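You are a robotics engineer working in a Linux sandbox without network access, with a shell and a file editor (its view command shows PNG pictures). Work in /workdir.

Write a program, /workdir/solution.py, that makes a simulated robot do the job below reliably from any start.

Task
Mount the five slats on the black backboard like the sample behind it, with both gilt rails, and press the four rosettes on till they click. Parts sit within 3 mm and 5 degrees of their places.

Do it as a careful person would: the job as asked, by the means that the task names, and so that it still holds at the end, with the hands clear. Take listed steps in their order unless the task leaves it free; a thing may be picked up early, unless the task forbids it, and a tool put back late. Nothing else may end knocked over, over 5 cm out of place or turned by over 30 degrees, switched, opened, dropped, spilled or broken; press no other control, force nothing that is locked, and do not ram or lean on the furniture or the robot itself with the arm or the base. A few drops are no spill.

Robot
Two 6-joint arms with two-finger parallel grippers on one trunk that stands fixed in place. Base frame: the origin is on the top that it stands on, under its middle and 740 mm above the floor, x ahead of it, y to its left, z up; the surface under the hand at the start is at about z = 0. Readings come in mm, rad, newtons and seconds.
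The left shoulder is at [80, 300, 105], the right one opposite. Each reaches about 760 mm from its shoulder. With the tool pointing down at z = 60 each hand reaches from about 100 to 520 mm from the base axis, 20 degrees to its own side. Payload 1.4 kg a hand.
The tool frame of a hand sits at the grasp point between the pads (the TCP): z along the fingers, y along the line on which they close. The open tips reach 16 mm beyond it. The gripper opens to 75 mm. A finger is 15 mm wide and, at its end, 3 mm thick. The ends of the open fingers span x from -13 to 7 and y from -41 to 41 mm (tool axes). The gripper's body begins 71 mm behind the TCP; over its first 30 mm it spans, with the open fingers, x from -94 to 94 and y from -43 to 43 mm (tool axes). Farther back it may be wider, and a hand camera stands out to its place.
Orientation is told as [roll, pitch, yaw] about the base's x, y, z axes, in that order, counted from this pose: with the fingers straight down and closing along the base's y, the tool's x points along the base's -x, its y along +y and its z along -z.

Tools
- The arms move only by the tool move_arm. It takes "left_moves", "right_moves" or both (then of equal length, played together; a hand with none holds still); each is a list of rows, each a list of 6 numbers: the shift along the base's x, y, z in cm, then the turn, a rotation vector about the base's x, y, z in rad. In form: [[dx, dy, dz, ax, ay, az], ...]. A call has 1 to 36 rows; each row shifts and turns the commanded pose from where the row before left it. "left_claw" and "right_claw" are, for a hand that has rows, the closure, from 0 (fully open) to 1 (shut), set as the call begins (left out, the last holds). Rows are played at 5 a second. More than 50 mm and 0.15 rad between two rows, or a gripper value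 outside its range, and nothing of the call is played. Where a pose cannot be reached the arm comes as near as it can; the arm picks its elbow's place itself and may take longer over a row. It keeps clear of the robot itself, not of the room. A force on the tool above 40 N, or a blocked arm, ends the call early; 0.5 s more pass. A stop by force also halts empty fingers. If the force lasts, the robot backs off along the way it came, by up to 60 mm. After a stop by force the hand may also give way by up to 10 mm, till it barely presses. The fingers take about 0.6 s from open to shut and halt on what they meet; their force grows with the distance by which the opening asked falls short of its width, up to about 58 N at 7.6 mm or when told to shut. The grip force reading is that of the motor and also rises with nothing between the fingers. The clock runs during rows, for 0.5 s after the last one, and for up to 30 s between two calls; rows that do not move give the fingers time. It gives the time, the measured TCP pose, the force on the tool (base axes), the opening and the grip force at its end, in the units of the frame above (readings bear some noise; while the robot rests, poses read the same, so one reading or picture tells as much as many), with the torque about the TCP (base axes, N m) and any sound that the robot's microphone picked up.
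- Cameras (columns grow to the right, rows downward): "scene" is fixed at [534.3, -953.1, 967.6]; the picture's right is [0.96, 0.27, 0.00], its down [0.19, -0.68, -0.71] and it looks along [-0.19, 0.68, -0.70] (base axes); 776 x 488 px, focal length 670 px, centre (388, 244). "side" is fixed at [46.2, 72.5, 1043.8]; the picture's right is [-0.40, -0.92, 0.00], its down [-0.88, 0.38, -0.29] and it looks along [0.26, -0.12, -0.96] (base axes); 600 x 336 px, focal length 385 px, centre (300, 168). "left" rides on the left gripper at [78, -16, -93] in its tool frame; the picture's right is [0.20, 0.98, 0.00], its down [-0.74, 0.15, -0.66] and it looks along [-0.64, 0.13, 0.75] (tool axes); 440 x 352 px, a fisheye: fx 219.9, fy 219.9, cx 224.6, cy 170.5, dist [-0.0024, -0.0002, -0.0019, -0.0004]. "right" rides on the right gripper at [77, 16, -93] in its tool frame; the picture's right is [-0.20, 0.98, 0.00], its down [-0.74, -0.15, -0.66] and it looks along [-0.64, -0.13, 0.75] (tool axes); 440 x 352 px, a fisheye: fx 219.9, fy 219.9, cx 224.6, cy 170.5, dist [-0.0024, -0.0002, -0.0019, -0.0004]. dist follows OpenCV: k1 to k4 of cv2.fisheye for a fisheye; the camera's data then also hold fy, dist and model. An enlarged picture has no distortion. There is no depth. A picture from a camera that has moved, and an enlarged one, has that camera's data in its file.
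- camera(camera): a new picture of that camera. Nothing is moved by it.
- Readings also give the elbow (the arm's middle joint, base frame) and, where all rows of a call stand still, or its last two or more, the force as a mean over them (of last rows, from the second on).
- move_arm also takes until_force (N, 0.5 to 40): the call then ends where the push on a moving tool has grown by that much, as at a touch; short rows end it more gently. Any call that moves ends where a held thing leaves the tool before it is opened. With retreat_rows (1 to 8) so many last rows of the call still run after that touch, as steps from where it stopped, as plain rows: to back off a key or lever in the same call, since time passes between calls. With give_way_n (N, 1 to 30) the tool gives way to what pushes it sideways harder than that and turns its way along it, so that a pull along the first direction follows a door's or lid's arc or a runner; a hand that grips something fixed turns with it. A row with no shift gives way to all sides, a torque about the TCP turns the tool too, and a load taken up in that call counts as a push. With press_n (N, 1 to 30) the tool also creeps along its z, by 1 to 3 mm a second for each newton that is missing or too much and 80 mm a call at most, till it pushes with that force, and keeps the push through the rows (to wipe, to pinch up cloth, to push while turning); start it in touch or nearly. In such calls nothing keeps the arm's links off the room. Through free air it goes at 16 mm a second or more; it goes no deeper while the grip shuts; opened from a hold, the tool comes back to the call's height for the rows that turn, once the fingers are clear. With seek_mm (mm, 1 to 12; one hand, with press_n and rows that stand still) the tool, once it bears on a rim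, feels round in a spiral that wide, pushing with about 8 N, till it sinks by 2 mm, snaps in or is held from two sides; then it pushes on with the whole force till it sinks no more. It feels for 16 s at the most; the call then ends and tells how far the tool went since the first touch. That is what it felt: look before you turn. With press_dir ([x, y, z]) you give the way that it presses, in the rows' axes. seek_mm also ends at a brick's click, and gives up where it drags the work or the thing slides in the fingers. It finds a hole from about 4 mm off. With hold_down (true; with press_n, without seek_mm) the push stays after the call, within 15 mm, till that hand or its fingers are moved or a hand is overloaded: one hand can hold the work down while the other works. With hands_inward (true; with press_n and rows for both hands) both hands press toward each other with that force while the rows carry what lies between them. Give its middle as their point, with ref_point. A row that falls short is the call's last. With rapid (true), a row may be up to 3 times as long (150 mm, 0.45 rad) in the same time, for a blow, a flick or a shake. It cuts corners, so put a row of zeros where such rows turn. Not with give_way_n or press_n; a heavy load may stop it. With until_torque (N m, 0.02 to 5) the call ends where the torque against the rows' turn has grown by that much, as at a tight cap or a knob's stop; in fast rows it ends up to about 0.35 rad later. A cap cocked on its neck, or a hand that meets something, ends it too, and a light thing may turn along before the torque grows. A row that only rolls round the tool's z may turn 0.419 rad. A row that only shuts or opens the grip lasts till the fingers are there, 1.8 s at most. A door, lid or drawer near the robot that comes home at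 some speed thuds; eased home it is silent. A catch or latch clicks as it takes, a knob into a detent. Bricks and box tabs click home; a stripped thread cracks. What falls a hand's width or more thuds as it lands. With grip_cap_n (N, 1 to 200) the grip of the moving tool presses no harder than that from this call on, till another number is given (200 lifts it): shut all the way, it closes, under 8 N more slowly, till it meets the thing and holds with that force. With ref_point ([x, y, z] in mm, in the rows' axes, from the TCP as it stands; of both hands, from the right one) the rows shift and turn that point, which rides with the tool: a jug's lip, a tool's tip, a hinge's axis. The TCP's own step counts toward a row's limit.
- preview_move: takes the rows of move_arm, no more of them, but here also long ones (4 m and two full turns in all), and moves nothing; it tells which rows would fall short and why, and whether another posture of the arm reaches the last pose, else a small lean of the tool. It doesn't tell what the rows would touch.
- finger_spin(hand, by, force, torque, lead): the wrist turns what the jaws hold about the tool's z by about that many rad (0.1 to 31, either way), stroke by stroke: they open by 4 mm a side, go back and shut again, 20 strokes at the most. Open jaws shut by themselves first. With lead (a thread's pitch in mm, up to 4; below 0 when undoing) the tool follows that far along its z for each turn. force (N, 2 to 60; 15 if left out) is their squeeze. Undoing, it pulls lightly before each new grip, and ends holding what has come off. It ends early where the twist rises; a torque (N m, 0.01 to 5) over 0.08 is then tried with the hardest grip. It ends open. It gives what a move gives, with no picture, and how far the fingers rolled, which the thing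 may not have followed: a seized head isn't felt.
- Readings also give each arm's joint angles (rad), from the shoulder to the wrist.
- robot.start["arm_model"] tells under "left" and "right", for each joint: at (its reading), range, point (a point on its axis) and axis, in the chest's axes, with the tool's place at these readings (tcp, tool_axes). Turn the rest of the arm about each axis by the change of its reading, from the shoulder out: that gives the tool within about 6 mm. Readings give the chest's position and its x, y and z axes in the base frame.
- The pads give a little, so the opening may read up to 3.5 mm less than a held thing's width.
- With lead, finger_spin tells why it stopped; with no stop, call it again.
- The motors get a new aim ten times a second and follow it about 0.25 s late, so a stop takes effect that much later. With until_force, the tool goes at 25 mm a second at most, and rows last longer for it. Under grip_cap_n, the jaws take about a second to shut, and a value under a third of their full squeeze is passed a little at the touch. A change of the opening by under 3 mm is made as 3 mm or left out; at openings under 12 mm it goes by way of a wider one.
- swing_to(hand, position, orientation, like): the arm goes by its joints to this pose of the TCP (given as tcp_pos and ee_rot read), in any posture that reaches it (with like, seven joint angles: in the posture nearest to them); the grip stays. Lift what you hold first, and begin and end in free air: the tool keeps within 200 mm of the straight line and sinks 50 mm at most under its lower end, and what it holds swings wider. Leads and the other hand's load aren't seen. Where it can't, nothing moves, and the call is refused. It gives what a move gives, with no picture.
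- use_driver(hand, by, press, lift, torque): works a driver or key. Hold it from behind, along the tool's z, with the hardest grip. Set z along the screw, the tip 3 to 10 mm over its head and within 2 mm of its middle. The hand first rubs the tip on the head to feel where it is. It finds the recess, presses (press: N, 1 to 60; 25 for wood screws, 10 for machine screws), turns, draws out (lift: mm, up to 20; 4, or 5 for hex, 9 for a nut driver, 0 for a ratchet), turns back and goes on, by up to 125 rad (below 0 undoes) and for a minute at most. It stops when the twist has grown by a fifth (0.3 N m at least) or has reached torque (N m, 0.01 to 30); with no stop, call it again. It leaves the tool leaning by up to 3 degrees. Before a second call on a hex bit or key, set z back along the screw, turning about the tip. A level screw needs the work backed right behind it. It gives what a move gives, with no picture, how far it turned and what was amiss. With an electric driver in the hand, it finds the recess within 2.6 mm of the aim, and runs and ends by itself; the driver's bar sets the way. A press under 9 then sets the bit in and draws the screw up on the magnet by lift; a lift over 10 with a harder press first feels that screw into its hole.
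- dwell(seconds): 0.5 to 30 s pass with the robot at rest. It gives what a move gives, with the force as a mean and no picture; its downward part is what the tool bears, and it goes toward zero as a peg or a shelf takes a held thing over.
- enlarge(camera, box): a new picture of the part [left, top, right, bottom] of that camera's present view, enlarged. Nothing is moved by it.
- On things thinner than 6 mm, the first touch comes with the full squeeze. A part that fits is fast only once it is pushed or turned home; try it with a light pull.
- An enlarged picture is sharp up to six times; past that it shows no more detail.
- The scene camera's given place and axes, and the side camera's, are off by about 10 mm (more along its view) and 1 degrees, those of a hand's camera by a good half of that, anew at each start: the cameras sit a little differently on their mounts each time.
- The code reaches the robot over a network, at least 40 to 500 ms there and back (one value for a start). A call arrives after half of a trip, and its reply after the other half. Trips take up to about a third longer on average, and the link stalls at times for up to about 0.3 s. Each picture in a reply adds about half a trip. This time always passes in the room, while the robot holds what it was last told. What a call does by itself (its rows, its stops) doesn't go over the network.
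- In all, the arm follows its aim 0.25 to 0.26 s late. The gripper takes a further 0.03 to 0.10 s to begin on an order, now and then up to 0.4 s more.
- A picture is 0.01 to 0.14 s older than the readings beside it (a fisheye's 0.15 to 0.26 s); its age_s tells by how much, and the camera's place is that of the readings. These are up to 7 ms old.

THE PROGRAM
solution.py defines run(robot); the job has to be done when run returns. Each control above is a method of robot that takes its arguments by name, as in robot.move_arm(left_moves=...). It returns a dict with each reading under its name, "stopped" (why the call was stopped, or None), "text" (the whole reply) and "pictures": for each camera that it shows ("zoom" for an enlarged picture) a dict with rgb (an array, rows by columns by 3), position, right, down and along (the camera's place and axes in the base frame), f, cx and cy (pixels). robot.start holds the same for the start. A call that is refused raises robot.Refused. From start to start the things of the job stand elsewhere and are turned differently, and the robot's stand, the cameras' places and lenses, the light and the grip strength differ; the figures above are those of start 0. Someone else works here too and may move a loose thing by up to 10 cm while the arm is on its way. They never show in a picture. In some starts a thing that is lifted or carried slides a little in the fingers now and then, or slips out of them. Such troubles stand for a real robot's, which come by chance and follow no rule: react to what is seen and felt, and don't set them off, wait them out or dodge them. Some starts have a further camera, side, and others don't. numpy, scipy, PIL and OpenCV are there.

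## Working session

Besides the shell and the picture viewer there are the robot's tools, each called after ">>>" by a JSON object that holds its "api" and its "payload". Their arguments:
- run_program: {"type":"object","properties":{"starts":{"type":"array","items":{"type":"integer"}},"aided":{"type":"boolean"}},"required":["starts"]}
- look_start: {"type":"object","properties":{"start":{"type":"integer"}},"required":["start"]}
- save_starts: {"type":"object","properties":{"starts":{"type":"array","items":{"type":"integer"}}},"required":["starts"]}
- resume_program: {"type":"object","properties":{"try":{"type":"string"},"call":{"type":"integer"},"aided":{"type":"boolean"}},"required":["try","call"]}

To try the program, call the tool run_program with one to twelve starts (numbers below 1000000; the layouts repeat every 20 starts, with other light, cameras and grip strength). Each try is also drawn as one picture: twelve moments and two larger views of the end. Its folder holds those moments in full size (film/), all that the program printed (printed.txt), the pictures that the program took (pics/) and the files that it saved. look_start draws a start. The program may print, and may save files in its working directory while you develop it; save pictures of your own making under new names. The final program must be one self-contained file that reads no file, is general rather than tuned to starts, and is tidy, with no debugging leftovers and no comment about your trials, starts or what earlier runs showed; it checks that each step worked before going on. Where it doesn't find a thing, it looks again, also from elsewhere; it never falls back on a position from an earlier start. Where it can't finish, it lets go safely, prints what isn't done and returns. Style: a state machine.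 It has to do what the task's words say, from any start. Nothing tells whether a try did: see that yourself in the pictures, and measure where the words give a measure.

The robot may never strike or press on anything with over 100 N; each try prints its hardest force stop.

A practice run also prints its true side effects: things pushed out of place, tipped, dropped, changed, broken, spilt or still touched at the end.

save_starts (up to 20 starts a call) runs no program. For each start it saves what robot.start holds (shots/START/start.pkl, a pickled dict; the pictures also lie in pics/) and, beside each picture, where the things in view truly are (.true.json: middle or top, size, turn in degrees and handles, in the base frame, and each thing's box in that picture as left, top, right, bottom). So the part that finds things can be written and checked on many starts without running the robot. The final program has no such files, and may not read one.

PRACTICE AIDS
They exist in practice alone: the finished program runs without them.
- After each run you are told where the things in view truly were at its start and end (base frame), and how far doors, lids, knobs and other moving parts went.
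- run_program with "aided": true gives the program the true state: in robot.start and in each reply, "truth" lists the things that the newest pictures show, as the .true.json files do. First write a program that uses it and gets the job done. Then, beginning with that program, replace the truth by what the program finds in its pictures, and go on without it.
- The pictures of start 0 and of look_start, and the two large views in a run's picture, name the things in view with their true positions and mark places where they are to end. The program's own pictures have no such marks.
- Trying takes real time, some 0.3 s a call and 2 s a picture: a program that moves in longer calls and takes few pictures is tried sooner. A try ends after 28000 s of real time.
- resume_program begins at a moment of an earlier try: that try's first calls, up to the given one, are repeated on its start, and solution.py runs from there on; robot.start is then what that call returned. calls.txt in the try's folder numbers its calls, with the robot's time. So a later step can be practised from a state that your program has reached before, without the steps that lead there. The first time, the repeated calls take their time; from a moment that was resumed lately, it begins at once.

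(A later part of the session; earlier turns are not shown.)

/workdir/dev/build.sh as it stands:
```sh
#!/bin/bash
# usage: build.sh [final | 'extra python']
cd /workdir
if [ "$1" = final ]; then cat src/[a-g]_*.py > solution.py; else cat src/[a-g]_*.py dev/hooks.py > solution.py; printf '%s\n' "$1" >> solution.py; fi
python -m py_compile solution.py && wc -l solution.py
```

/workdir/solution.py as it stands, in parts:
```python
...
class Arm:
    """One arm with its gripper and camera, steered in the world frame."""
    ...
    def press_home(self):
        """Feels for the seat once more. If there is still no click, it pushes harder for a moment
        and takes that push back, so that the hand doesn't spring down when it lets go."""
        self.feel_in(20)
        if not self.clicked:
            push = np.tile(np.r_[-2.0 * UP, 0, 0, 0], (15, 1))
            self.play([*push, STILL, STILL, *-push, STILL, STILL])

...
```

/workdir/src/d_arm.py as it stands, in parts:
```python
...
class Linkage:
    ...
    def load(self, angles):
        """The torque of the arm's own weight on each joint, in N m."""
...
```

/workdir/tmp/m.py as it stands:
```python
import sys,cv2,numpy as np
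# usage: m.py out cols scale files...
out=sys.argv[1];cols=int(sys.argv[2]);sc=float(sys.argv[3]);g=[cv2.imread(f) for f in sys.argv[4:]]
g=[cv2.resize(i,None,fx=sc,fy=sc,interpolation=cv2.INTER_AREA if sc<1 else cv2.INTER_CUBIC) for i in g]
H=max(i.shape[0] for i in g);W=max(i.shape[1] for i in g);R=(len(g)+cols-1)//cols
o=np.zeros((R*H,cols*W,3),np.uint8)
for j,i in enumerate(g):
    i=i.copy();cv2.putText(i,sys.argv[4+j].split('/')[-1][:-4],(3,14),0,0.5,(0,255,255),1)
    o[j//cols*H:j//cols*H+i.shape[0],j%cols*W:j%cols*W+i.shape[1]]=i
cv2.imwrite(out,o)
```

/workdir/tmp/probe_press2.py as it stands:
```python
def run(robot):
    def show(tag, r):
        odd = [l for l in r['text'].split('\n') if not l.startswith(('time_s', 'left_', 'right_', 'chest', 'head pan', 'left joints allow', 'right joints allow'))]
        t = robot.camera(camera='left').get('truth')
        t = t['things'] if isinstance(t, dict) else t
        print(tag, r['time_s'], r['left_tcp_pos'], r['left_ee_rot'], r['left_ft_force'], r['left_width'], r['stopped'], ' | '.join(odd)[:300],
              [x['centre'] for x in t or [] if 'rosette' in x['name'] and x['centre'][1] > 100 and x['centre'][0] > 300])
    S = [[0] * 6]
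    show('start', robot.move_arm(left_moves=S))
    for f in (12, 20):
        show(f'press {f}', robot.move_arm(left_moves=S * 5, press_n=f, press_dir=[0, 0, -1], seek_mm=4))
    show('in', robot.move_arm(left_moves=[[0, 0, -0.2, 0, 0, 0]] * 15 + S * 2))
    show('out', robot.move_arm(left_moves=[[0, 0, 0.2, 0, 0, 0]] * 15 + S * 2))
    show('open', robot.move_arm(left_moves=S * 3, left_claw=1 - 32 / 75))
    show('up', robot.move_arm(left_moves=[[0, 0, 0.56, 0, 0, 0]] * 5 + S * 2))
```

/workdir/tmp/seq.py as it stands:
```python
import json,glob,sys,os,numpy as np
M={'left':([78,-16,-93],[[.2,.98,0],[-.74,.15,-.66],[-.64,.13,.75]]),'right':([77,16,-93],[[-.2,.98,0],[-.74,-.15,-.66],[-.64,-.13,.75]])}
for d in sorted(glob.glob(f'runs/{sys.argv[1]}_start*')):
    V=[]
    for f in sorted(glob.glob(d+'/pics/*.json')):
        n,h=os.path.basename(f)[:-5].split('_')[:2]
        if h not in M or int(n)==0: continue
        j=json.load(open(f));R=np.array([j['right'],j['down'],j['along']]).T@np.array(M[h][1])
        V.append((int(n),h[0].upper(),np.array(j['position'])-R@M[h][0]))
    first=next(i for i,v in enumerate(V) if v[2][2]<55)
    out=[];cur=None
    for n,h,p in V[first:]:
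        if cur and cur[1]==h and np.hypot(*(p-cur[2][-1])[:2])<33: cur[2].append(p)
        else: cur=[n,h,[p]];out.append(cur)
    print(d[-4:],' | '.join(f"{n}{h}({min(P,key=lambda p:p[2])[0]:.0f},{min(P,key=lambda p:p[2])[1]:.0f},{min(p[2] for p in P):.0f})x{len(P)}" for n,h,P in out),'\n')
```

```bash
cd /workdir && cp solution.py tmp/probe_press2.py; cp tmp/final_v050.py solution.py; tail -n 20 runs/05[23]_start2243/printed.txt
```

```text
==> runs/052_start2243/printed.txt <==
start 1145.6 [346.0, 130.0, 71.1] [-0.045, -0.026, -0.025] [0.5, -0.5, -0.1] 22.9 None  [[345.0, 135.0, 65.0]]
press 12 1164.4 [344.8, 128.0, 59.3] [-0.031, -0.03, -0.033] [3.4, 0.8, 11.4] 22.6 None the left tool went since the first touch: [-0.1, -0.3, -0.4] [[345.0, 135.0, 54.0]]
press 20 1181.9 [344.3, 127.9, 59.1] [-0.032, -0.035, -0.02] [0.0, 1.5, 11.5] 22.6 None the left tool went since the first touch: [-0.3, 0.0, 0.0] [[344.0, 135.0, 54.0]]
in 1186.6 [343.9, 127.7, 57.0] [-0.044, -0.047, -0.025] [1.6, 2.9, 25.4] 22.6 None  [[344.0, 135.0, 54.0]]
out 1191.4 [344.0, 127.8, 59.0] [-0.044, -0.044, -0.025] [-3.2, 5.5, 8.7] 22.6 None  [[344.0, 135.0, 54.0]]
open 1193.3 [344.5, 129.4, 59.4] [-0.028, -0.035, -0.025] [-0.2, 2.9, 9.4] 31.6 None  [[345.0, 135.0, 54.0]]
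up 1196.1 [348.4, 123.5, 69.6] [-0.028, -0.037, -0.028] [-0.7, 1.6, -1.1] 31.6 None  [[345.0, 135.0, 54.0]]

==> runs/053_start2243/printed.txt <==
start 1039.7 [343.5, 138.1, 78.1] [-0.051, 0.353, 1.014] [-0.5, -0.1, -0.6] 22.6 None  [[343.0, 135.0, 69.0]]
press 12 1046.0 [343.5, 139.0, 62.0] [-0.075, 0.366, 1.023] [0.3, -1.0, -0.2] 22.6 stopped in row 5 (left hand): it sank and bears again, or is held from two sides; the commanded pose is now the measured one the left tool went since the first touch: [-0.1, 0.6, -1.2] | heard: snap | stopped in row 5 (left hand): it sank and bears again, or is held from two sides; the commanded pose is now the measured one [[344.0, 136.0, 53.0]]
press 20 1064.2 [344.5, 139.3, 59.1] [-0.073, 0.409, 1.04] [1.2, 2.6, 8.9] 22.3 None the left tool went since the first touch: [0.1, -0.2, -0.8] [[344.0, 135.0, 53.0]]
in 1068.9 [344.2, 139.3, 56.7] [-0.082, 0.443, 1.049] [0.9, 9.1, 25.7] 22.3 None  [[344.0, 135.0, 53.0]]
out 1073.6 [344.0, 139.2, 58.5] [-0.077, 0.428, 1.045] [-0.6, 5.0, 9.1] 22.3 None  [[344.0, 135.0, 53.0]]
open 1075.8 [349.9, 139.7, 46.6] [-0.075, 0.379, 1.028] [1.2, 0.8, 1.3] 32.2 None  [[344.0, 135.0, 53.0]]
up 1078.5 [349.2, 139.5, 63.9] [-0.066, 0.377, 1.026] [-0.3, 0.0, -0.3] 32.2 None  [[344.0, 135.0, 53.0]]
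```

```bash
cd /workdir && diff -r src tmp/src_v049; rm -rf tmp/src_v054; cp -r src tmp/src_v054; dev/build.sh final && awk 'length>120' solution.py | wc -l; grep -nE "open\(|pickle|imwrite|truth|_RESUME|TODO" solution.py; python - <<'E'
import types,numpy as np
import solution as s
calls=[]
def move_arm(**k):
    calls.append(k); return {"text":"","stopped":None}
a=s.Arm.__new__(s.Arm); a.robot=types.SimpleNamespace(move_arm=move_arm); a.hand="left"; a.clicked=False
a.press_home()
for c in calls:
    r=np.array(c["left_moves"]); print(r.shape,{k:v for k,v in c.items() if k!="left_moves"},"deepest cm",r.cumsum(0)[:,2].min().round(2),"net",r.sum(0).round(6))
E
cp solution.py tmp/final_v054.py; md5sum solution.py
```

```text
diff -r src/d_arm.py tmp/src_v049/d_arm.py
240,242c240,243
<         """Feels for the seat once more. If there is still no click, it pushes harder for a moment
<         and takes that push back, so that the hand doesn't spring down when it lets go."""
<         self.feel_in(20)
---
>         """Presses down, harder and harder, till a click is heard."""
>         for force in (20, 30):
>             if not self.clicked:
>                 self.feel_in(force)
244,245c245
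<             push = np.tile(np.r_[-2.0 * UP, 0, 0, 0], (15, 1))
<             self.play([*push, STILL, STILL, *-push, STILL, STILL])
---
>             self.play([np.r_[-1.5 * UP, 0, 0, 0]] * 36, until_force=36)
1973 solution.py
0
(5, 6) {'press_n': 20, 'press_dir': [0, 0, -1], 'seek_mm': 4} deepest cm 0.0 net [0. 0. 0. 0. 0. 0.]
(34, 6) {} deepest cm -3.0 net [ 0.  0. -0.  0.  0.  0.]
2d2a6f8bd735d3e1408e2f947d48cec1  solution.py
```

>>> {"api": "run_program", "payload": {"starts": [2440,2462,2484,2505,2526,2548,2571,2593,2614,2638]}}

```text
start 2440: the program ran to its end; ended at 863 s after 370 calls; force stops 0; side effects: none; picture: runs/054_start2440/film.png
truly, at the start (base frame, mm): small red slat middle [317.0, -336.0, 6.0], turned -104.0 degrees; small blue slat middle [337.0, 212.0, 6.0], turned -89.0 degrees; small purple slat middle [267.0, -232.0, 6.0], turned -91.0 degrees; small green slat middle [233.0, 364.0, 6.0], turned -82.0 degrees; small orange slat middle [333.0, 279.0, 6.0], turned -88.0 degrees; gilt rail middle [501.0, 207.0, 6.0], turned -90.0 degrees; gilt rail middle [487.0, -235.0, 6.0], turned -89.0 degrees; red rosette middle [458.0, 292.0, 9.0], turned 106.0 degrees; red rosette middle [567.0, 257.0, 9.0], turned 118.0 degrees; red rosette middle [600.0, -219.0, 9.0], turned 73.0 degrees; red rosette middle [537.0, -351.0, 9.0], turned 88.0 degrees; medium butterfly key middle [369.0, -427.0, 11.0], turned -86.0 degrees; brass thumb nut middle [464.0, -428.0, 8.0], turned 90.0 degrees; large butterfly key middle [264.0, -427.0, 11.0], turned -95.0 degrees; brass thumb nut middle [464.0, -491.0, 8.0], turned 90.0 degrees; pale batten middle [314.0, -493.0, 9.0], turned -89.0 degrees
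truly, at the end (base frame, mm): small red slat middle [316.0, 96.0, 26.0], turned -90.0 degrees; small blue slat middle [323.0, 42.0, 26.0], turned -90.0 degrees; small purple slat middle [327.0, -12.0, 26.0], turned -90.0 degrees; small green slat middle [323.0, -67.0, 26.0], turned -90.0 degrees; small orange slat middle [317.0, -120.0, 26.0], turned -90.0 degrees; gilt rail middle [249.0, -13.0, 38.0], turned -90.0 degrees; gilt rail middle [344.0, -13.0, 38.0], turned -90.0 degrees; red rosette middle [249.0, -160.0, 53.0], turned 30.0 degrees; red rosette middle [344.0, 136.0, 53.0], turned 118.0 degrees; red rosette middle [344.0, -160.0, 53.0], turned -30.0 degrees; red rosette middle [249.0, 136.0, 53.0], turned 148.0 degrees; large butterfly key middle [264.0, -427.0, 11.0], turned -95.0 degrees; medium butterfly key middle [369.0, -427.0, 11.0], turned -86.0 degrees; pale batten middle [314.0, -493.0, 9.0], turned -89.0 degrees; brass thumb nut middle [464.0, -428.0, 8.0], turned 90.0 degrees; brass thumb nut middle [464.0, -491.0, 8.0], turned 90.0 degrees

start 2462: the program ran to its end; ended at 1239 s after 515 calls; force stops 0; side effects: none; picture: runs/054_start2462/film.png
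truly, at the start (base frame, mm): small red slat middle [266.0, -260.0, 6.0], turned -93.0 degrees; small blue slat middle [240.0, 266.0, 6.0], turned -87.0 degrees; small purple slat middle [280.0, -191.0, 6.0], turned -87.0 degrees; small green slat middle [220.0, 432.0, 6.0], turned -89.0 degrees; small orange slat middle [311.0, 354.0, 6.0], turned -97.0 degrees; gilt rail middle [450.0, 219.0, 6.0], turned -85.0 degrees; gilt rail middle [432.0, -144.0, 6.0], turned -91.0 degrees; red rosette middle [594.0, 230.0, 9.0], turned -112.0 degrees; red rosette middle [526.0, 299.0, 9.0], turned -44.0 degrees; red rosette middle [573.0, -181.0, 9.0], turned 107.0 degrees; red rosette middle [528.0, -230.0, 9.0], turned 79.0 degrees; brass thumb nut middle [414.0, -378.0, 8.0], turned 90.0 degrees; medium butterfly key middle [319.0, -377.0, 11.0], turned -86.0 degrees; brass thumb nut middle [414.0, -441.0, 8.0], turned 90.0 degrees; pale batten middle [264.0, -443.0, 9.0], turned -89.0 degrees; large butterfly key middle [214.0, -377.0, 11.0], turned -95.0 degrees
truly, at the end (base frame, mm): small red slat middle [267.0, 145.0, 26.0], turned -90.0 degrees; small blue slat middle [273.0, 91.0, 26.0], turned -90.0 degrees; small purple slat middle [278.0, 37.0, 26.0], turned -90.0 degrees; small green slat middle [273.0, -16.0, 26.0], turned -90.0 degrees; small orange slat middle [267.0, -70.0, 26.0], turned -90.0 degrees; gilt rail middle [294.0, 38.0, 38.0], turned -90.0 degrees; gilt rail middle [199.0, 37.0, 38.0], turned -90.0 degrees; red rosette middle [294.0, 186.0, 53.0], turned -101.0 degrees; red rosette middle [200.0, -111.0, 53.0], turned -120.0 degrees; red rosette middle [199.0, 185.0, 53.0], turned -180.0 degrees; red rosette middle [295.0, -110.0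, 53.0], turned 160.0 degrees; large butterfly key middle [214.0, -377.0, 11.0], turned -95.0 degrees; medium butterfly key middle [319.0, -377.0, 11.0], turned -86.0 degrees; pale batten middle [264.0, -443.0, 9.0], turned -89.0 degrees; brass thumb nut middle [414.0, -378.0, 8.0], turned 90.0 degrees; brass thumb nut middle [414.0, -441.0, 8.0], turned 90.0 degrees

start 2484: the program ran to its end; ended at 1190 s after 466 calls; force stops 0; side effects: none; picture: runs/054_start2484/film.png
truly, at the start (base frame, mm): small red slat middle [335.0, -380.0, 6.0], turned -94.0 degrees; small blue slat middle [252.0, 145.0, 6.0], turned -94.0 degrees; small purple slat middle [352.0, -280.0, 6.0], turned -91.0 degrees; small green slat middle [263.0, 307.0, 6.0], turned -95.0 degrees; small orange slat middle [222.0, 225.0, 6.0], turned -87.0 degrees; gilt rail middle [477.0, 125.0, 6.0], turned -90.0 degrees; gilt rail middle [484.0, -248.0, 6.0], turned -90.0 degrees; red rosette middle [603.0, 154.0, 9.0], turned -62.0 degrees; red rosette middle [615.0, 210.0, 9.0], turned 115.0 degrees; red rosette middle [557.0, -279.0, 9.0], turned 91.0 degrees; red rosette middle [614.0, -261.0, 9.0], turned 121.0 degrees; medium butterfly key middle [369.0, -477.0, 11.0], turned -86.0 degrees; brass thumb nut middle [464.0, -478.0, 8.0], turned 90.0 degrees; large butterfly key middle [264.0, -477.0, 11.0], turned -95.0 degrees; black backboard middle [329.0, -62.0, 29.0], turned -90.0 degrees; brass thumb nut middle [464.0, -541.0, 8.0], turned 90.0 degrees
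truly, at the end (base frame, mm): small red slat middle [317.0, 46.0, 26.0], turned -90.0 degrees; small blue slat middle [323.0, -9.0, 26.0], turned -90.0 degrees; small purple slat middle [327.0, -62.0, 26.0], turned -90.0 degrees; small green slat middle [323.0, -115.0, 26.0], turned -90.0 degrees; small orange slat middle [317.0, -169.0, 26.0], turned -90.0 degrees; gilt rail middle [250.0, -62.0, 38.0], turned -90.0 degrees; gilt rail middle [344.0, -62.0, 38.0], turned -90.0 degrees; red rosette middle [344.0, -210.0, 53.0], turned -91.0 degrees; red rosette middle [249.0, 86.0, 53.0], turned 115.0 degrees; red rosette middle [344.0, 86.0, 53.0], turned 151.0 degrees; red rosette middle [249.0, -210.0, 53.0], turned -56.0 degrees; large butterfly key middle [264.0, -477.0, 11.0], turned -95.0 degrees; medium butterfly key middle [369.0, -477.0, 11.0], turned -86.0 degrees; pale batten middle [314.0, -543.0, 9.0], turned -89.0 degrees; brass thumb nut middle [464.0, -478.0, 8.0], turned 90.0 degrees; brass thumb nut middle [464.0, -541.0, 8.0], turned 90.0 degrees

start 2505: the program ran to its end; ended at 1125 s after 455 calls; force stops 0; side effects: none; picture: runs/054_start2505/film.png
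truly, at the start (base frame, mm): small red slat middle [260.0, -332.0, 6.0], turned -101.0 degrees; small blue slat middle [316.0, 217.0, 6.0], turned -91.0 degrees; small purple slat middle [340.0, -231.0, 6.0], turned -93.0 degrees; small green slat middle [311.0, 373.0, 6.0], turned -86.0 degrees; small orange slat middle [342.0, 295.0, 6.0], turned -93.0 degrees; gilt rail middle [494.0, 176.0, 6.0], turned -90.0 degrees; gilt rail middle [486.0, -223.0, 6.0], turned -96.0 degrees; red rosette middle [622.0, 206.0, 9.0], turned 112.0 degrees; red rosette middle [557.0, 274.0, 9.0], turned 112.0 degrees; red rosette middle [559.0, -223.0, 9.0], turned 119.0 degrees; red rosette middle [632.0, -232.0, 9.0], turned 161.0 degrees; medium butterfly key middle [369.0, -427.0, 11.0], turned -86.0 degrees; brass thumb nut middle [464.0, -428.0, 8.0], turned 90.0 degrees; large butterfly key middle [264.0, -427.0, 11.0], turned -95.0 degrees; brass thumb nut middle [464.0, -491.0, 8.0], turned 90.0 degrees; pale batten middle [314.0, -493.0, 9.0], turned -89.0 degrees
truly, at the end (base frame, mm): small red slat middle [317.0, 97.0, 26.0], turned -90.0 degrees; small blue slat middle [323.0, 42.0, 26.0], turned -90.0 degrees; small purple slat middle [327.0, -12.0, 26.0], turned -90.0 degrees; small green slat middle [323.0, -66.0, 26.0], turned -90.0 degrees; small orange slat middle [317.0, -120.0, 26.0], turned -90.0 degrees; gilt rail middle [344.0, -12.0, 38.0], turned -90.0 degrees; gilt rail middle [249.0, -12.0, 38.0], turned -90.0 degrees; red rosette middle [344.0, 136.0, 53.0], turned 112.0 degrees; red rosette middle [249.0, -160.0, 53.0], turned 36.0 degrees; red rosette middle [344.0, -160.0, 53.0], turned 104.0 degrees; red rosette middle [249.0, 136.0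, 53.0], turned -123.0 degrees; large butterfly key middle [264.0, -427.0, 11.0], turned -95.0 degrees; medium butterfly key middle [369.0, -427.0, 11.0], turned -86.0 degrees; pale batten middle [314.0, -493.0, 9.0], turned -89.0 degrees; brass thumb nut middle [464.0, -428.0, 8.0], turned 90.0 degrees; brass thumb nut middle [464.0, -491.0, 8.0], turned 90.0 degrees

start 2526: the program ran to its end; ended at 1025 s after 418 calls; force stops 0; side effects: none; picture: runs/054_start2526/film.png
truly, at the start (base frame, mm): small red slat middle [283.0, -384.0, 6.0], turned -90.0 degrees; small blue slat middle [290.0, 159.0, 6.0], turned -92.0 degrees; small purple slat middle [270.0, -286.0, 6.0], turned -86.0 degrees; small green slat middle [310.0, 317.0, 6.0], turned -89.0 degrees; small orange slat middle [320.0, 246.0, 6.0], turned -90.0 degrees; gilt rail middle [475.0, 158.0, 6.0], turned -88.0 degrees; gilt rail middle [486.0, -230.0, 6.0], turned -88.0 degrees; red rosette middle [553.0, 195.0, 9.0], turned 36.0 degrees; red rosette middle [552.0, 258.0, 9.0], turned -27.0 degrees; red rosette middle [576.0, -274.0, 9.0], turned 80.0 degrees; red rosette middle [441.0, -293.0, 9.0], turned 111.0 degrees; medium butterfly key middle [369.0, -477.0, 11.0], turned -86.0 degrees; brass thumb nut middle [464.0, -478.0, 8.0], turned 90.0 degrees; large butterfly key middle [264.0, -477.0, 11.0], turned -95.0 degrees; black backboard middle [329.0, -62.0, 29.0], turned -90.0 degrees; brass thumb nut middle [464.0, -541.0, 8.0], turned 90.0 degrees
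truly, at the end (base frame, mm): small red slat middle [317.0, 45.0, 26.0], turned -90.0 degrees; small blue slat middle [323.0, -8.0, 26.0], turned -90.0 degrees; small purple slat middle [327.0, -62.0, 26.0], turned -90.0 degrees; small green slat middle [323.0, -116.0, 26.0], turned -90.0 degrees; small orange slat middle [318.0, -170.0, 26.0], turned -90.0 degrees; gilt rail middle [249.0, -62.0, 38.0], turned -90.0 degrees; gilt rail middle [344.0, -63.0, 38.0], turned -90.0 degrees; red rosette middle [249.0, 86.0, 53.0], turned 38.0 degrees; red rosette middle [344.0, 86.0, 53.0], turned -26.0 degrees; red rosette middle [249.0, -210.0, 53.0], turned 79.0 degrees; red rosette middle [344.0, -210.0, 53.0], turned 110.0 degrees; large butterfly key middle [264.0, -477.0, 11.0], turned -95.0 degrees; medium butterfly key middle [369.0, -477.0, 11.0], turned -86.0 degrees; pale batten middle [314.0, -543.0, 9.0], turned -89.0 degrees; brass thumb nut middle [464.0, -478.0, 8.0], turned 90.0 degrees; brass thumb nut middle [464.0, -541.0, 8.0], turned 90.0 degrees

start 2548: the program ran to its end; ended at 1040 s after 425 calls; force stops 0; side effects: none; picture: runs/054_start2548/film.png
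truly, at the start (base frame, mm): small red slat middle [287.0, -383.0, 6.0], turned -73.0 degrees; small blue slat middle [313.0, 176.0, 6.0], turned -91.0 degrees; small purple slat middle [287.0, -284.0, 6.0], turned -91.0 degrees; small green slat middle [323.0, 314.0, 6.0], turned -87.0 degrees; small orange slat middle [238.0, 238.0, 6.0], turned -89.0 degrees; gilt rail middle [493.0, 151.0, 6.0], turned -85.0 degrees; gilt rail middle [497.0, -245.0, 6.0], turned -90.0 degrees; red rosette middle [590.0, 132.0, 9.0], turned 106.0 degrees; red rosette middle [576.0, 184.0, 9.0], turned -3.0 degrees; red rosette middle [440.0, -356.0, 9.0], turned 102.0 degrees; red rosette middle [585.0, -354.0, 9.0], turned -29.0 degrees; medium butterfly key middle [369.0, -477.0, 11.0], turned -86.0 degrees; brass thumb nut middle [464.0, -478.0, 8.0], turned 90.0 degrees; large butterfly key middle [264.0, -477.0, 11.0], turned -95.0 degrees; black backboard middle [329.0, -62.0, 29.0], turned -90.0 degrees; brass thumb nut middle [464.0, -541.0, 8.0], turned 90.0 degrees
truly, at the end (base frame, mm): small red slat middle [317.0, 47.0, 26.0], turned -90.0 degrees; small blue slat middle [323.0, -8.0, 26.0], turned -90.0 degrees; small purple slat middle [327.0, -62.0, 26.0], turned -90.0 degrees; small green slat middle [323.0, -116.0, 26.0], turned -90.0 degrees; small orange slat middle [317.0, -170.0, 26.0], turned -90.0 degrees; gilt rail middle [249.0, -61.0, 38.0], turned -90.0 degrees; gilt rail middle [344.0, -62.0, 38.0], turned -90.0 degrees; red rosette middle [249.0, -210.0, 53.0], turned 106.0 degrees; red rosette middle [249.0, 86.0, 53.0], turned 13.0 degrees; red rosette middle [344.0, -210.0, 53.0], turned 103.0 degrees; red rosette middle [344.0, 86.0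, 53.0], turned 31.0 degrees; large butterfly key middle [264.0, -477.0, 11.0], turned -95.0 degrees; medium butterfly key middle [369.0, -477.0, 11.0], turned -86.0 degrees; pale batten middle [314.0, -543.0, 9.0], turned -89.0 degrees; brass thumb nut middle [464.0, -478.0, 8.0], turned 90.0 degrees; brass thumb nut middle [464.0, -541.0, 8.0], turned 90.0 degrees

start 2571: the program ran to its end; ended at 967 s after 395 calls; force stops 0; side effects: none; picture: runs/054_start2571/film.png
truly, at the start (base frame, mm): small red slat middle [375.0, -314.0, 6.0], turned -77.0 degrees; small blue slat middle [349.0, 224.0, 6.0], turned -94.0 degrees; small purple slat middle [368.0, -231.0, 6.0], turned -92.0 degrees; small green slat middle [309.0, 369.0, 6.0], turned 102.0 degrees; small orange slat middle [312.0, 288.0, 6.0], turned -92.0 degrees; gilt rail middle [481.0, 165.0, 6.0], turned -87.0 degrees; gilt rail middle [512.0, -233.0, 6.0], turned -89.0 degrees; red rosette middle [532.0, 190.0, 9.0], turned 122.0 degrees; red rosette middle [559.0, 311.0, 9.0], turned 87.0 degrees; red rosette middle [594.0, -256.0, 9.0], turned 92.0 degrees; red rosette middle [659.0, -255.0, 9.0], turned 63.0 degrees; medium butterfly key middle [369.0, -427.0, 11.0], turned -86.0 degrees; brass thumb nut middle [464.0, -428.0, 8.0], turned 90.0 degrees; large butterfly key middle [264.0, -427.0, 11.0], turned -95.0 degrees; brass thumb nut middle [464.0, -491.0, 8.0], turned 90.0 degrees; pale batten middle [314.0, -493.0, 9.0], turned -89.0 degrees
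truly, at the end (base frame, mm): small red slat middle [317.0, 96.0, 26.0], turned -90.0 degrees; small blue slat middle [323.0, 41.0, 26.0], turned -90.0 degrees; small purple slat middle [327.0, -13.0, 26.0], turned -90.0 degrees; small green slat middle [323.0, -67.0, 26.0], turned -90.0 degrees; small orange slat middle [317.0, -121.0, 26.0], turned -89.0 degrees; gilt rail middle [249.0, -13.0, 38.0], turned -90.0 degrees; gilt rail middle [344.0, -12.0, 38.0], turned -90.0 degrees; red rosette middle [248.0, 135.0, 53.0], turned 86.0 degrees; red rosette middle [343.0, 135.0, 53.0], turned 87.0 degrees; red rosette middle [344.0, -161.0, 53.0], turned 93.0 degrees; red rosette middle [249.0, -161.0, 53.0], turned -15.0 degrees; large butterfly key middle [264.0, -427.0, 11.0], turned -95.0 degrees; medium butterfly key middle [369.0, -427.0, 11.0], turned -86.0 degrees; pale batten middle [314.0, -493.0, 9.0], turned -89.0 degrees; brass thumb nut middle [464.0, -428.0, 8.0], turned 90.0 degrees; brass thumb nut middle [464.0, -491.0, 8.0], turned 90.0 degrees

start 2593: the program ran to its end; ended at 1197 s after 458 calls; force stops 0; side effects: none; picture: runs/054_start2593/film.png
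truly, at the start (base frame, mm): small red slat middle [212.0, -209.0, 6.0], turned -89.0 degrees; small blue slat middle [344.0, 298.0, 6.0], turned -89.0 degrees; small purple slat middle [324.0, -137.0, 6.0], turned -92.0 degrees; small green slat middle [321.0, 449.0, 6.0], turned -91.0 degrees; small orange slat middle [242.0, 377.0, 6.0], turned -87.0 degrees; gilt rail middle [513.0, 290.0, 6.0], turned -90.0 degrees; gilt rail middle [498.0, -134.0, 6.0], turned -93.0 degrees; red rosette middle [631.0, 294.0, 9.0], turned 83.0 degrees; red rosette middle [447.0, 383.0, 9.0], turned 88.0 degrees; red rosette middle [591.0, -140.0, 9.0], turned 66.0 degrees; red rosette middle [565.0, -219.0, 9.0], turned 91.0 degrees; medium butterfly key middle [369.0, -327.0, 11.0], turned -86.0 degrees; brass thumb nut middle [464.0, -328.0, 8.0], turned 90.0 degrees; brass thumb nut middle [464.0, -391.0, 8.0], turned 90.0 degrees; pale batten middle [314.0, -393.0, 9.0], turned -89.0 degrees; large butterfly key middle [264.0, -327.0, 11.0], turned -95.0 degrees
truly, at the end (base frame, mm): small red slat middle [316.0, 196.0, 26.0], turned -90.0 degrees; small blue slat middle [323.0, 142.0, 26.0], turned -90.0 degrees; small purple slat middle [326.0, 88.0, 26.0], turned -90.0 degrees; small green slat middle [322.0, 34.0, 26.0], turned -90.0 degrees; small orange slat middle [317.0, -20.0, 26.0], turned -90.0 degrees; gilt rail middle [344.0, 88.0, 38.0], turned -90.0 degrees; gilt rail middle [249.0, 87.0, 38.0], turned -90.0 degrees; red rosette middle [249.0, 236.0, 53.0], turned 81.0 degrees; red rosette middle [344.0, 236.0, 53.0], turned 88.0 degrees; red rosette middle [249.0, -60.0, 53.0], turned -10.0 degrees; red rosette middle [344.0, -60.0, 53.0],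 turned 92.0 degrees; large butterfly key middle [264.0, -327.0, 11.0], turned -95.0 degrees; medium butterfly key middle [369.0, -327.0, 11.0], turned -86.0 degrees; pale batten middle [314.0, -393.0, 9.0], turned -89.0 degrees; brass thumb nut middle [464.0, -328.0, 8.0], turned 90.0 degrees; brass thumb nut middle [464.0, -391.0, 8.0], turned 90.0 degrees

start 2614: the program ran to its end; ended at 1336 s after 482 calls; force stops 0; side effects: none; picture: runs/054_start2614/film.png
truly, at the start (base frame, mm): small red slat middle [305.0, -318.0, 6.0], turned -90.0 degrees; small blue slat middle [322.0, 202.0, 6.0], turned -87.0 degrees; small purple slat middle [324.0, -230.0, 6.0], turned -86.0 degrees; small green slat middle [261.0, 370.0, 6.0], turned -83.0 degrees; small orange slat middle [362.0, 297.0, 6.0], turned -92.0 degrees; gilt rail middle [498.0, 223.0, 6.0], turned -93.0 degrees; gilt rail middle [480.0, -189.0, 6.0], turned -90.0 degrees; red rosette middle [600.0, 237.0, 9.0], turned -144.0 degrees; red rosette middle [640.0, 186.0, 9.0], turned 102.0 degrees; red rosette middle [586.0, -228.0, 9.0], turned -129.0 degrees; red rosette middle [542.0, -280.0, 9.0], turned 60.0 degrees; medium butterfly key middle [369.0, -427.0, 11.0], turned -86.0 degrees; brass thumb nut middle [464.0, -428.0, 8.0], turned 90.0 degrees; large butterfly key middle [264.0, -427.0, 11.0], turned -95.0 degrees; brass thumb nut middle [464.0, -491.0, 8.0], turned 90.0 degrees; pale batten middle [314.0, -493.0, 9.0], turned -89.0 degrees
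truly, at the end (base frame, mm): small red slat middle [316.0, 95.0, 26.0], turned -90.0 degrees; small blue slat middle [323.0, 42.0, 26.0], turned -90.0 degrees; small purple slat middle [327.0, -13.0, 26.0], turned -90.0 degrees; small green slat middle [322.0, -66.0, 26.0], turned -90.0 degrees; small orange slat middle [317.0, -120.0, 26.0], turned -90.0 degrees; gilt rail middle [249.0, -12.0, 38.0], turned -90.0 degrees; gilt rail middle [343.0, -12.0, 38.0], turned -90.0 degrees; red rosette middle [344.0, 136.0, 53.0], turned -131.0 degrees; red rosette middle [344.0, -160.0, 53.0], turned 57.0 degrees; red rosette middle [249.0, -160.0, 53.0], turned 95.0 degrees; red rosette middle [249.0, 136.0, 53.0], turned 119.0 degrees; large butterfly key middle [264.0, -427.0, 11.0], turned -95.0 degrees; medium butterfly key middle [369.0, -427.0, 11.0], turned -86.0 degrees; pale batten middle [314.0, -493.0, 9.0], turned -89.0 degrees; brass thumb nut middle [464.0, -428.0, 8.0], turned 90.0 degrees; brass thumb nut middle [464.0, -491.0, 8.0], turned 90.0 degrees

start 2638: the program ran to its end; ended at 953 s after 401 calls; force stops 0; side effects: none; picture: runs/054_start2638/film.png
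truly, at the start (base frame, mm): small red slat middle [298.0, -224.0, 6.0], turned -78.0 degrees; small blue slat middle [270.0, 303.0, 6.0], turned -97.0 degrees; small purple slat middle [292.0, -137.0, 6.0], turned -96.0 degrees; small green slat middle [294.0, 472.0, 6.0], turned -92.0 degrees; small orange slat middle [252.0, 391.0, 6.0], turned -101.0 degrees; gilt rail middle [492.0, 246.0, 6.0], turned -88.0 degrees; gilt rail middle [491.0, -120.0, 6.0], turned -95.0 degrees; red rosette middle [610.0, 300.0, 9.0], turned 108.0 degrees; red rosette middle [589.0, 368.0, 9.0], turned 119.0 degrees; red rosette middle [436.0, -134.0, 9.0], turned 92.0 degrees; red rosette middle [570.0, -191.0, 9.0], turned 51.0 degrees; medium butterfly key middle [369.0, -327.0, 11.0], turned -86.0 degrees; brass thumb nut middle [464.0, -328.0, 8.0], turned 90.0 degrees; brass thumb nut middle [464.0, -391.0, 8.0], turned 90.0 degrees; pale batten middle [314.0, -393.0, 9.0], turned -89.0 degrees; large butterfly key middle [264.0, -327.0, 11.0], turned -95.0 degrees
truly, at the end (base frame, mm): small red slat middle [317.0, 196.0, 26.0], turned -90.0 degrees; small blue slat middle [323.0, 142.0, 26.0], turned -90.0 degrees; small purple slat middle [328.0, 88.0, 26.0], turned -90.0 degrees; small green slat middle [323.0, 34.0, 26.0], turned -90.0 degrees; small orange slat middle [316.0, -20.0, 26.0], turned -90.0 degrees; gilt rail middle [345.0, 88.0, 38.0], turned -90.0 degrees; gilt rail middle [249.0, 88.0, 38.0], turned -90.0 degrees; red rosette middle [249.0, 236.0, 53.0], turned 107.0 degrees; red rosette middle [344.0, 236.0, 53.0], turned 118.0 degrees; red rosette middle [249.0, -60.0, 53.0], turned 2.0 degrees; red rosette middle [344.0, -60.0, 53.0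], turned 37.0 degrees; large butterfly key middle [264.0, -327.0, 11.0], turned -95.0 degrees; medium butterfly key middle [369.0, -327.0, 11.0], turned -86.0 degrees; pale batten middle [314.0, -393.0, 9.0], turned -89.0 degrees; brass thumb nut middle [464.0, -328.0, 8.0], turned 90.0 degrees; brass thumb nut middle [464.0, -391.0, 8.0], turned 90.0 degrees
```

```bash
cd /workdir; md5sum solution.py tmp/final_v054.py runs/054_start2440/solution.py; for d in runs/054_start*; do echo "$d printed: [$(cat $d/printed.txt)]"; done; python tmp/seq.py 054; python tmp/m.py tmp/last_054.png 4 0.85 $(for d in runs/054_start*; do f=$(ls $d/pics/*_right.png | tail -1); cp $f tmp/end_${d##*start}.png; echo tmp/end_${d##*start}.png; done)
```

```text
2d2a6f8bd735d3e1408e2f947d48cec1  solution.py
2d2a6f8bd735d3e1408e2f947d48cec1  tmp/final_v054.py
2d2a6f8bd735d3e1408e2f947d48cec1  runs/054_start2440/solution.py
runs/054_start2440 printed: []
runs/054_start2462 printed: []
runs/054_start2484 printed: []
runs/054_start2505 printed: []
runs/054_start2526 printed: []
runs/054_start2548 printed: []
runs/054_start2571 printed: []
runs/054_start2593 printed: []
runs/054_start2614 printed: []
runs/054_start2638 printed: []
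2440 99R(305,-332,15)x2 | 107R(310,83,38)x4 | 120L(324,281,17)x2 | 129L(309,-119,43)x4 | 141L(322,213,17)x2 | 148L(309,43,40)x4 | 161L(253,368,18)x2 | 169L(344,-66,45)x4 | 181R(248,-235,19)x2 | 188R(311,-22,40)x4 | 200L(299,60,113)x1 | 204L(502,286,19)x2 | 215L(252,67,53)x8 | 253R(489,-315,17)x2 | 264R(348,-101,50)x5 | 288L(299,61,113)x1 | 292R(535,-352,17)x2 | 301R(258,120,75)x3 | 315L(565,258,20)x2 | 324L(342,137,76)x3 | 335L(456,293,18)x2 | 345L(251,-157,81)x3 | 359R(601,-227,13)x3 | 371R(399,-250,17)x5 | 393R(344,-162,76)x5 | 412L(299,61,111)x1 | 414L(417,96,102)x1 | 417R(300,-92,111)x1 

2462 100R(260,-256,19)x2 | 107R(254,-23,56)x3 | 120L(259,-45,41)x2 | 128L(258,143,40)x5 | 142L(301,356,18)x2 | 150L(257,-72,42)x5 | 165L(226,266,18)x2 | 172L(259,90,39)x6 | 189L(206,432,19)x2 | 197L(259,-17,40)x5 | 211R(262,-181,19)x2 | 218R(252,59,45)x5 | 232L(250,107,110)x1 | 236R(430,-216,21)x3 | 251R(187,-21,54)x6 | 281L(440,300,17)x2 | 291L(292,120,50)x7 | 322L(248,106,112)x1 | 326L(525,299,18)x3 | 338L(195,-110,74)x26 | 454R(534,-230,22)x3 | 466R(291,-94,76)x5 | 485R(573,-174,28)x2 | 494R(182,203,92)x5 | 514L(590,239,19)x3 | 527L(421,298,17)x5 | 550L(294,184,76)x4 | 564L(249,106,113)x1 | 566L(369,145,102)x1 | 569R(243,-15,117)x1 

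2484 100R(325,-378,17)x2 | 108R(307,42,41)x5 | 124L(212,227,18)x2 | 132L(309,-29,51)x3 | 145R(308,-40,38)x2 | 152R(306,-171,37)x4 | 164L(271,148,18)x2 | 171L(343,-4,40)x4 | 183L(249,308,17)x2 | 191L(174,-30,20)x5 | 210L(309,-110,41)x4 | 222R(332,-278,17)x3 | 231R(308,-64,40)x5 | 245L(301,12,113)x1 | 248L(480,206,17)x2 | 259L(255,22,52)x8 | 298R(483,-332,18)x2 | 309R(341,-147,50)x6 | 337L(301,16,116)x1 | 341R(554,-281,18)x2 | 351R(340,76,79)x3 | 365L(612,214,16)x2 | 373L(410,178,18)x5 | 394L(252,90,78)x4 | 410L(602,160,16)x4 | 424L(494,-53,25)x5 | 445R(489,-63,18)x2 | 454R(339,-210,74)x3 | 466R(611,-271,19)x2 | 476R(470,-324,16)x5 | 499R(247,-210,76)x4 | 514L(301,14,112)x1 | 516L(417,51,102)x1 | 519R(296,-135,111)x1 

2505 99R(253,-329,19)x2 | 106R(308,-95,50)x3 | 119L(304,-96,42)x2 | 126L(306,93,41)x5 | 139L(323,298,51)x1 | 143L(274,309,17)x2 | 151L(308,11,49)x3 | 164R(305,14,38)x2 | 171R(305,-121,38)x6 | 187L(302,215,17)x2 | 194L(308,39,40)x7 | 213L(297,374,19)x2 | 220L(307,-70,41)x5 | 235R(321,-229,19)x2 | 241R(307,-13,41)x4 | 253L(296,54,111)x1 | 258R(477,-303,19)x2 | 269R(247,-94,53)x5 | 295L(495,253,20)x3 | 309L(342,63,53)x4 | 328L(295,55,114)x1 | 331L(555,274,21)x2 | 341L(246,-161,82)x5 | 361R(556,-231,20)x2 | 369R(410,-248,19)x5 | 391R(344,-159,79)x3 | 405L(619,210,21)x3 | 417L(407,222,17)x5 | 439L(346,135,74)x4 | 456R(626,-235,17)x2 | 464R(404,-249,18)x5 | 486R(247,128,79)x4 | 501L(298,57,113)x1 | 503L(417,92,100)x1 | 507R(296,-83,113)x1 

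2526 100R(272,-388,18)x2 | 108R(306,49,44)x5 | 124L(312,245,18)x2 | 132L(306,-38,51)x3 | 145R(308,-33,41)x3 | 154R(308,-169,40)x5 | 169L(274,158,17)x2 | 175L(307,-11,41)x6 | 192L(295,319,19)x2 | 200L(304,-120,43)x5 | 214R(252,-289,17)x2 | 221R(309,-60,39)x6 | 237L(296,6,114)x1 | 241L(471,239,19)x2 | 252L(245,17,53)x6 | 282R(492,-307,22)x2 | 292R(348,-140,54)x5 | 316L(298,6,113)x1 | 320R(443,-293,18)x2 | 328R(346,-210,75)x5 | 348L(550,260,20)x2 | 357L(340,84,77)x3 | 369L(553,196,22)x2 | 378L(246,82,73)x9 | 416R(575,-278,17)x3 | 428R(408,-297,17)x5 | 451R(251,-211,78)x3 | 464L(298,6,115)x1 | 466L(415,46,102)x1 | 469R(300,-131,111)x1 

2548 100R(276,-395,23)x4 | 114R(300,63,48)x6 | 132L(228,234,20)x2 | 140L(304,-43,52)x3 | 153R(302,-20,46)x2 | 160R(306,-160,45)x6 | 177L(298,171,19)x2 | 184L(306,-16,42)x6 | 200L(309,316,22)x4 | 214L(305,-125,46)x6 | 230R(270,-284,19)x2 | 237R(308,-50,43)x5 | 251L(297,-1,115)x1 | 254L(488,229,21)x2 | 266L(246,10,55)x5 | 291R(495,-326,22)x2 | 302R(341,-134,55)x8 | 340L(300,1,116)x1 | 343R(441,-359,18)x2 | 351R(343,-205,75)x4 | 367R(584,-356,27)x2 | 377R(335,97,88)x3 | 391L(578,185,23)x3 | 403L(242,78,80)x4 | 419L(590,140,26)x2 | 427L(492,-56,34)x4 | 445R(489,-53,28)x2 | 453R(243,-200,82)x5 | 472L(297,2,117)x1 | 474L(415,39,101)x1 | 477R(295,-125,113)x1 

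2571 99R(365,-318,17)x5 | 117R(309,94,40)x4 | 130L(302,289,17)x2 | 138L(308,-120,42)x6 | 155L(335,226,17)x2 | 162L(310,42,39)x4 | 174L(322,373,17)x2 | 182L(171,-44,33)x3 | 195R(170,-42,19)x2 | 203R(310,-68,39)x4 | 214R(349,-232,18)x2 | 220R(310,-14,40)x5 | 234L(298,60,111)x1 | 238L(481,243,21)x2 | 248L(252,66,53)x5 | 274R(514,-313,17)x2 | 284R(345,-93,50)x5 | 308L(300,60,112)x1 | 312L(531,195,20)x4 | 327L(250,139,67)x4 | 346L(558,313,19)x2 | 354L(342,137,76)x5 | 375R(592,-257,18)x2 | 383R(342,-162,74)x3 | 396R(651,-256,18)x2 | 404R(472,-272,19)x5 | 427R(249,-162,79)x3 | 440L(299,58,111)x1 | 442L(419,96,101)x1 | 445R(297,-85,112)x1 

2593 101R(203,-206,19)x2 | 108R(305,12,50)x3 | 121L(306,0,42)x2 | 128L(307,193,41)x5 | 142L(302,385,19)x2 | 150L(375,-26,42)x4 | 163L(332,299,17)x2 | 170L(309,138,38)x5 | 184L(307,453,18)x2 | 192L(308,29,40)x6 | 209R(305,-133,20)x2 | 215R(304,95,44)x8 | 236L(298,156,110)x1 | 241R(493,-217,50)x1 | 246R(504,-182,20)x2 | 257R(245,12,57)x5 | 282L(514,370,21)x2 | 292L(345,163,51)x4 | 311L(297,153,112)x1 | 316R(562,-218,22)x2 | 324R(340,-55,80)x5 | 343R(585,-138,22)x2 | 352R(465,-169,21)x5 | 375R(247,-54,81)x3 | 388L(451,386,20)x2 | 396L(345,236,76)x3 | 409L(626,302,22)x2 | 417L(396,326,32)x3 | 431L(410,324,18)x2 | 439L(249,233,69)x16 | 507L(300,155,115)x1 | 509L(417,195,102)x1 | 512R(296,23,115)x1 

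2614 101R(295,-318,13)x3 | 112R(317,78,45)x7 | 132L(353,297,26)x2 | 140L(296,-141,48)x4 | 153L(307,193,18)x2 | 160L(303,26,41)x4 | 172L(248,376,19)x2 | 180L(302,-85,41)x4 | 192R(305,-239,18)x2 | 199R(314,-27,42)x5 | 213L(293,41,115)x1 | 217L(503,302,25)x2 | 227L(433,305,89)x3 | 235L(503,303,25)x2 | 247L(241,49,56)x18 | 333R(483,-273,18)x2 | 343R(350,-106,53)x6 | 371L(293,45,113)x1 | 376R(540,-282,13)x2 | 385R(262,113,80)x5 | 404R(589,-231,3)x3 | 416R(404,-249,14)x5 | 439R(252,-169,80)x3 | 453L(602,234,27)x3 | 464L(339,123,82)x3 | 477L(634,193,30)x4 | 492L(486,-9,38)x3 | 507R(499,-24,19)x3 | 520R(343,-171,74)x3 | 532L(293,42,115)x1 | 534L(415,85,103)x1 | 537R(304,-99,114)x1 

2638 100R(294,-229,19)x3 | 110R(307,9,52)x3 | 123L(314,6,36)x3 | 133L(314,196,35)x6 | 149L(249,394,15)x2 | 157L(313,-20,37)x7 | 176L(261,305,13)x2 | 183L(313,141,34)x5 | 198L(285,475,12)x2 | 205L(313,34,34)x5 | 219L(277,-138,19)x2 | 225L(314,89,36)x5 | 238L(304,158,108)x1 | 243R(486,-198,21)x2 | 254R(254,10,56)x5 | 280L(492,320,13)x2 | 290L(345,162,45)x6 | 317L(305,159,105)x1 | 322R(439,-131,23)x2 | 331R(252,-59,82)x3 | 344R(569,-190,19)x3 | 355R(343,-60,77)x4 | 373L(593,370,14)x3 | 384L(346,237,70)x4 | 400L(611,302,17)x3 | 412L(411,330,11)x5 | 434L(255,236,68)x4 | 448L(302,158,107)x1 | 450L(425,199,94)x1 
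```

View /workdir/tmp/last_054.png

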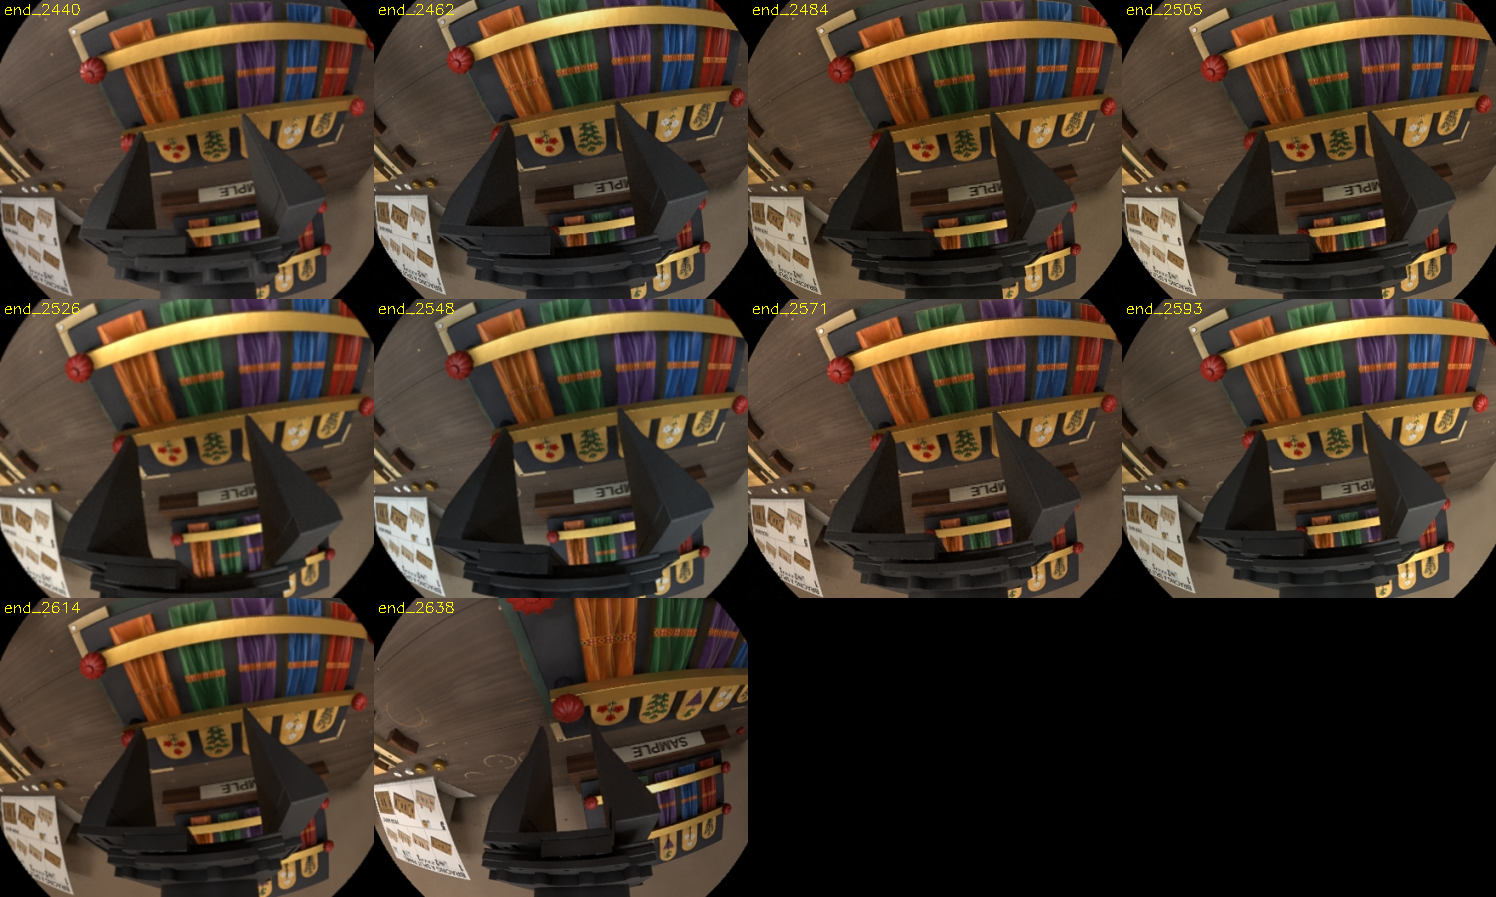

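```bash
cd /workdir && sel(){ for f in runs/054_start$1/pics/*_{left,right}.png; do n=$((10#$(basename $f | cut -d_ -f1))); [ $n -ge $2 ] && [ $n -le $3 ] && echo $f; done | sort; }; python tmp/m.py tmp/s_a.png 6 0.57 $(sel 2614 217 332); python tmp/m.py tmp/s_b.png 6 0.57 $(sel 2484 183 212) $(sel 2571 99 119) $(sel 2548 100 116); python - <<'E'
import json,glob,os,numpy as np
M={'left':([78,-16,-93],[[.2,.98,0],[-.74,.15,-.66],[-.64,.13,.75]]),'right':([77,16,-93],[[-.2,.98,0],[-.74,-.15,-.66],[-.64,-.13,.75]])}
for s,a,b in ((2462,338,453),(2593,439,506),(2526,378,415),(2614,247,332),(2440,215,252),(2484,259,297),(2548,302,339)):
    o=[]
    for f in sorted(glob.glob(f'runs/054_start{s}/pics/*.json')):
        n,h=os.path.basename(f)[:-5].split('_')[:2]
        if h in M and a<=int(n)<=b:
            j=json.load(open(f));R=np.array([j['right'],j['down'],j['along']]).T@np.array(M[h][1])
            o.append(f"{n}:{(np.array(j['position'])-R@M[h][0])[2]:.0f}")
    print(s,' '.join(o))
E
```

```text
2462 338:92 341:81 345:81 348:83 351:74 363:90 366:83 369:82 372:81 375:81 378:82 382:74 392:89 395:81 398:81 401:82 404:81 408:74 417:90 420:83 423:81 426:74 437:89 440:81 443:83 448:92
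2593 439:92 442:76 445:75 448:77 452:70 460:89 463:77 466:75 469:75 472:69 481:90 484:75 487:69 495:88 498:76 504:87
2526 378:90 381:79 384:79 387:80 390:73 399:92 402:78 405:80 410:90
2614 247:92 251:75 255:74 259:74 264:80 268:79 273:56 280:94 284:79 288:80 292:81 297:84 301:83 305:77 311:95 316:82 320:57 325:80
2440 215:91 220:78 224:78 228:77 232:77 236:78 241:53 246:76
2484 259:92 263:78 267:78 272:79 276:77 280:80 285:52 291:78
2548 302:94 306:78 310:80 314:77 318:77 323:80 328:55 333:81
```

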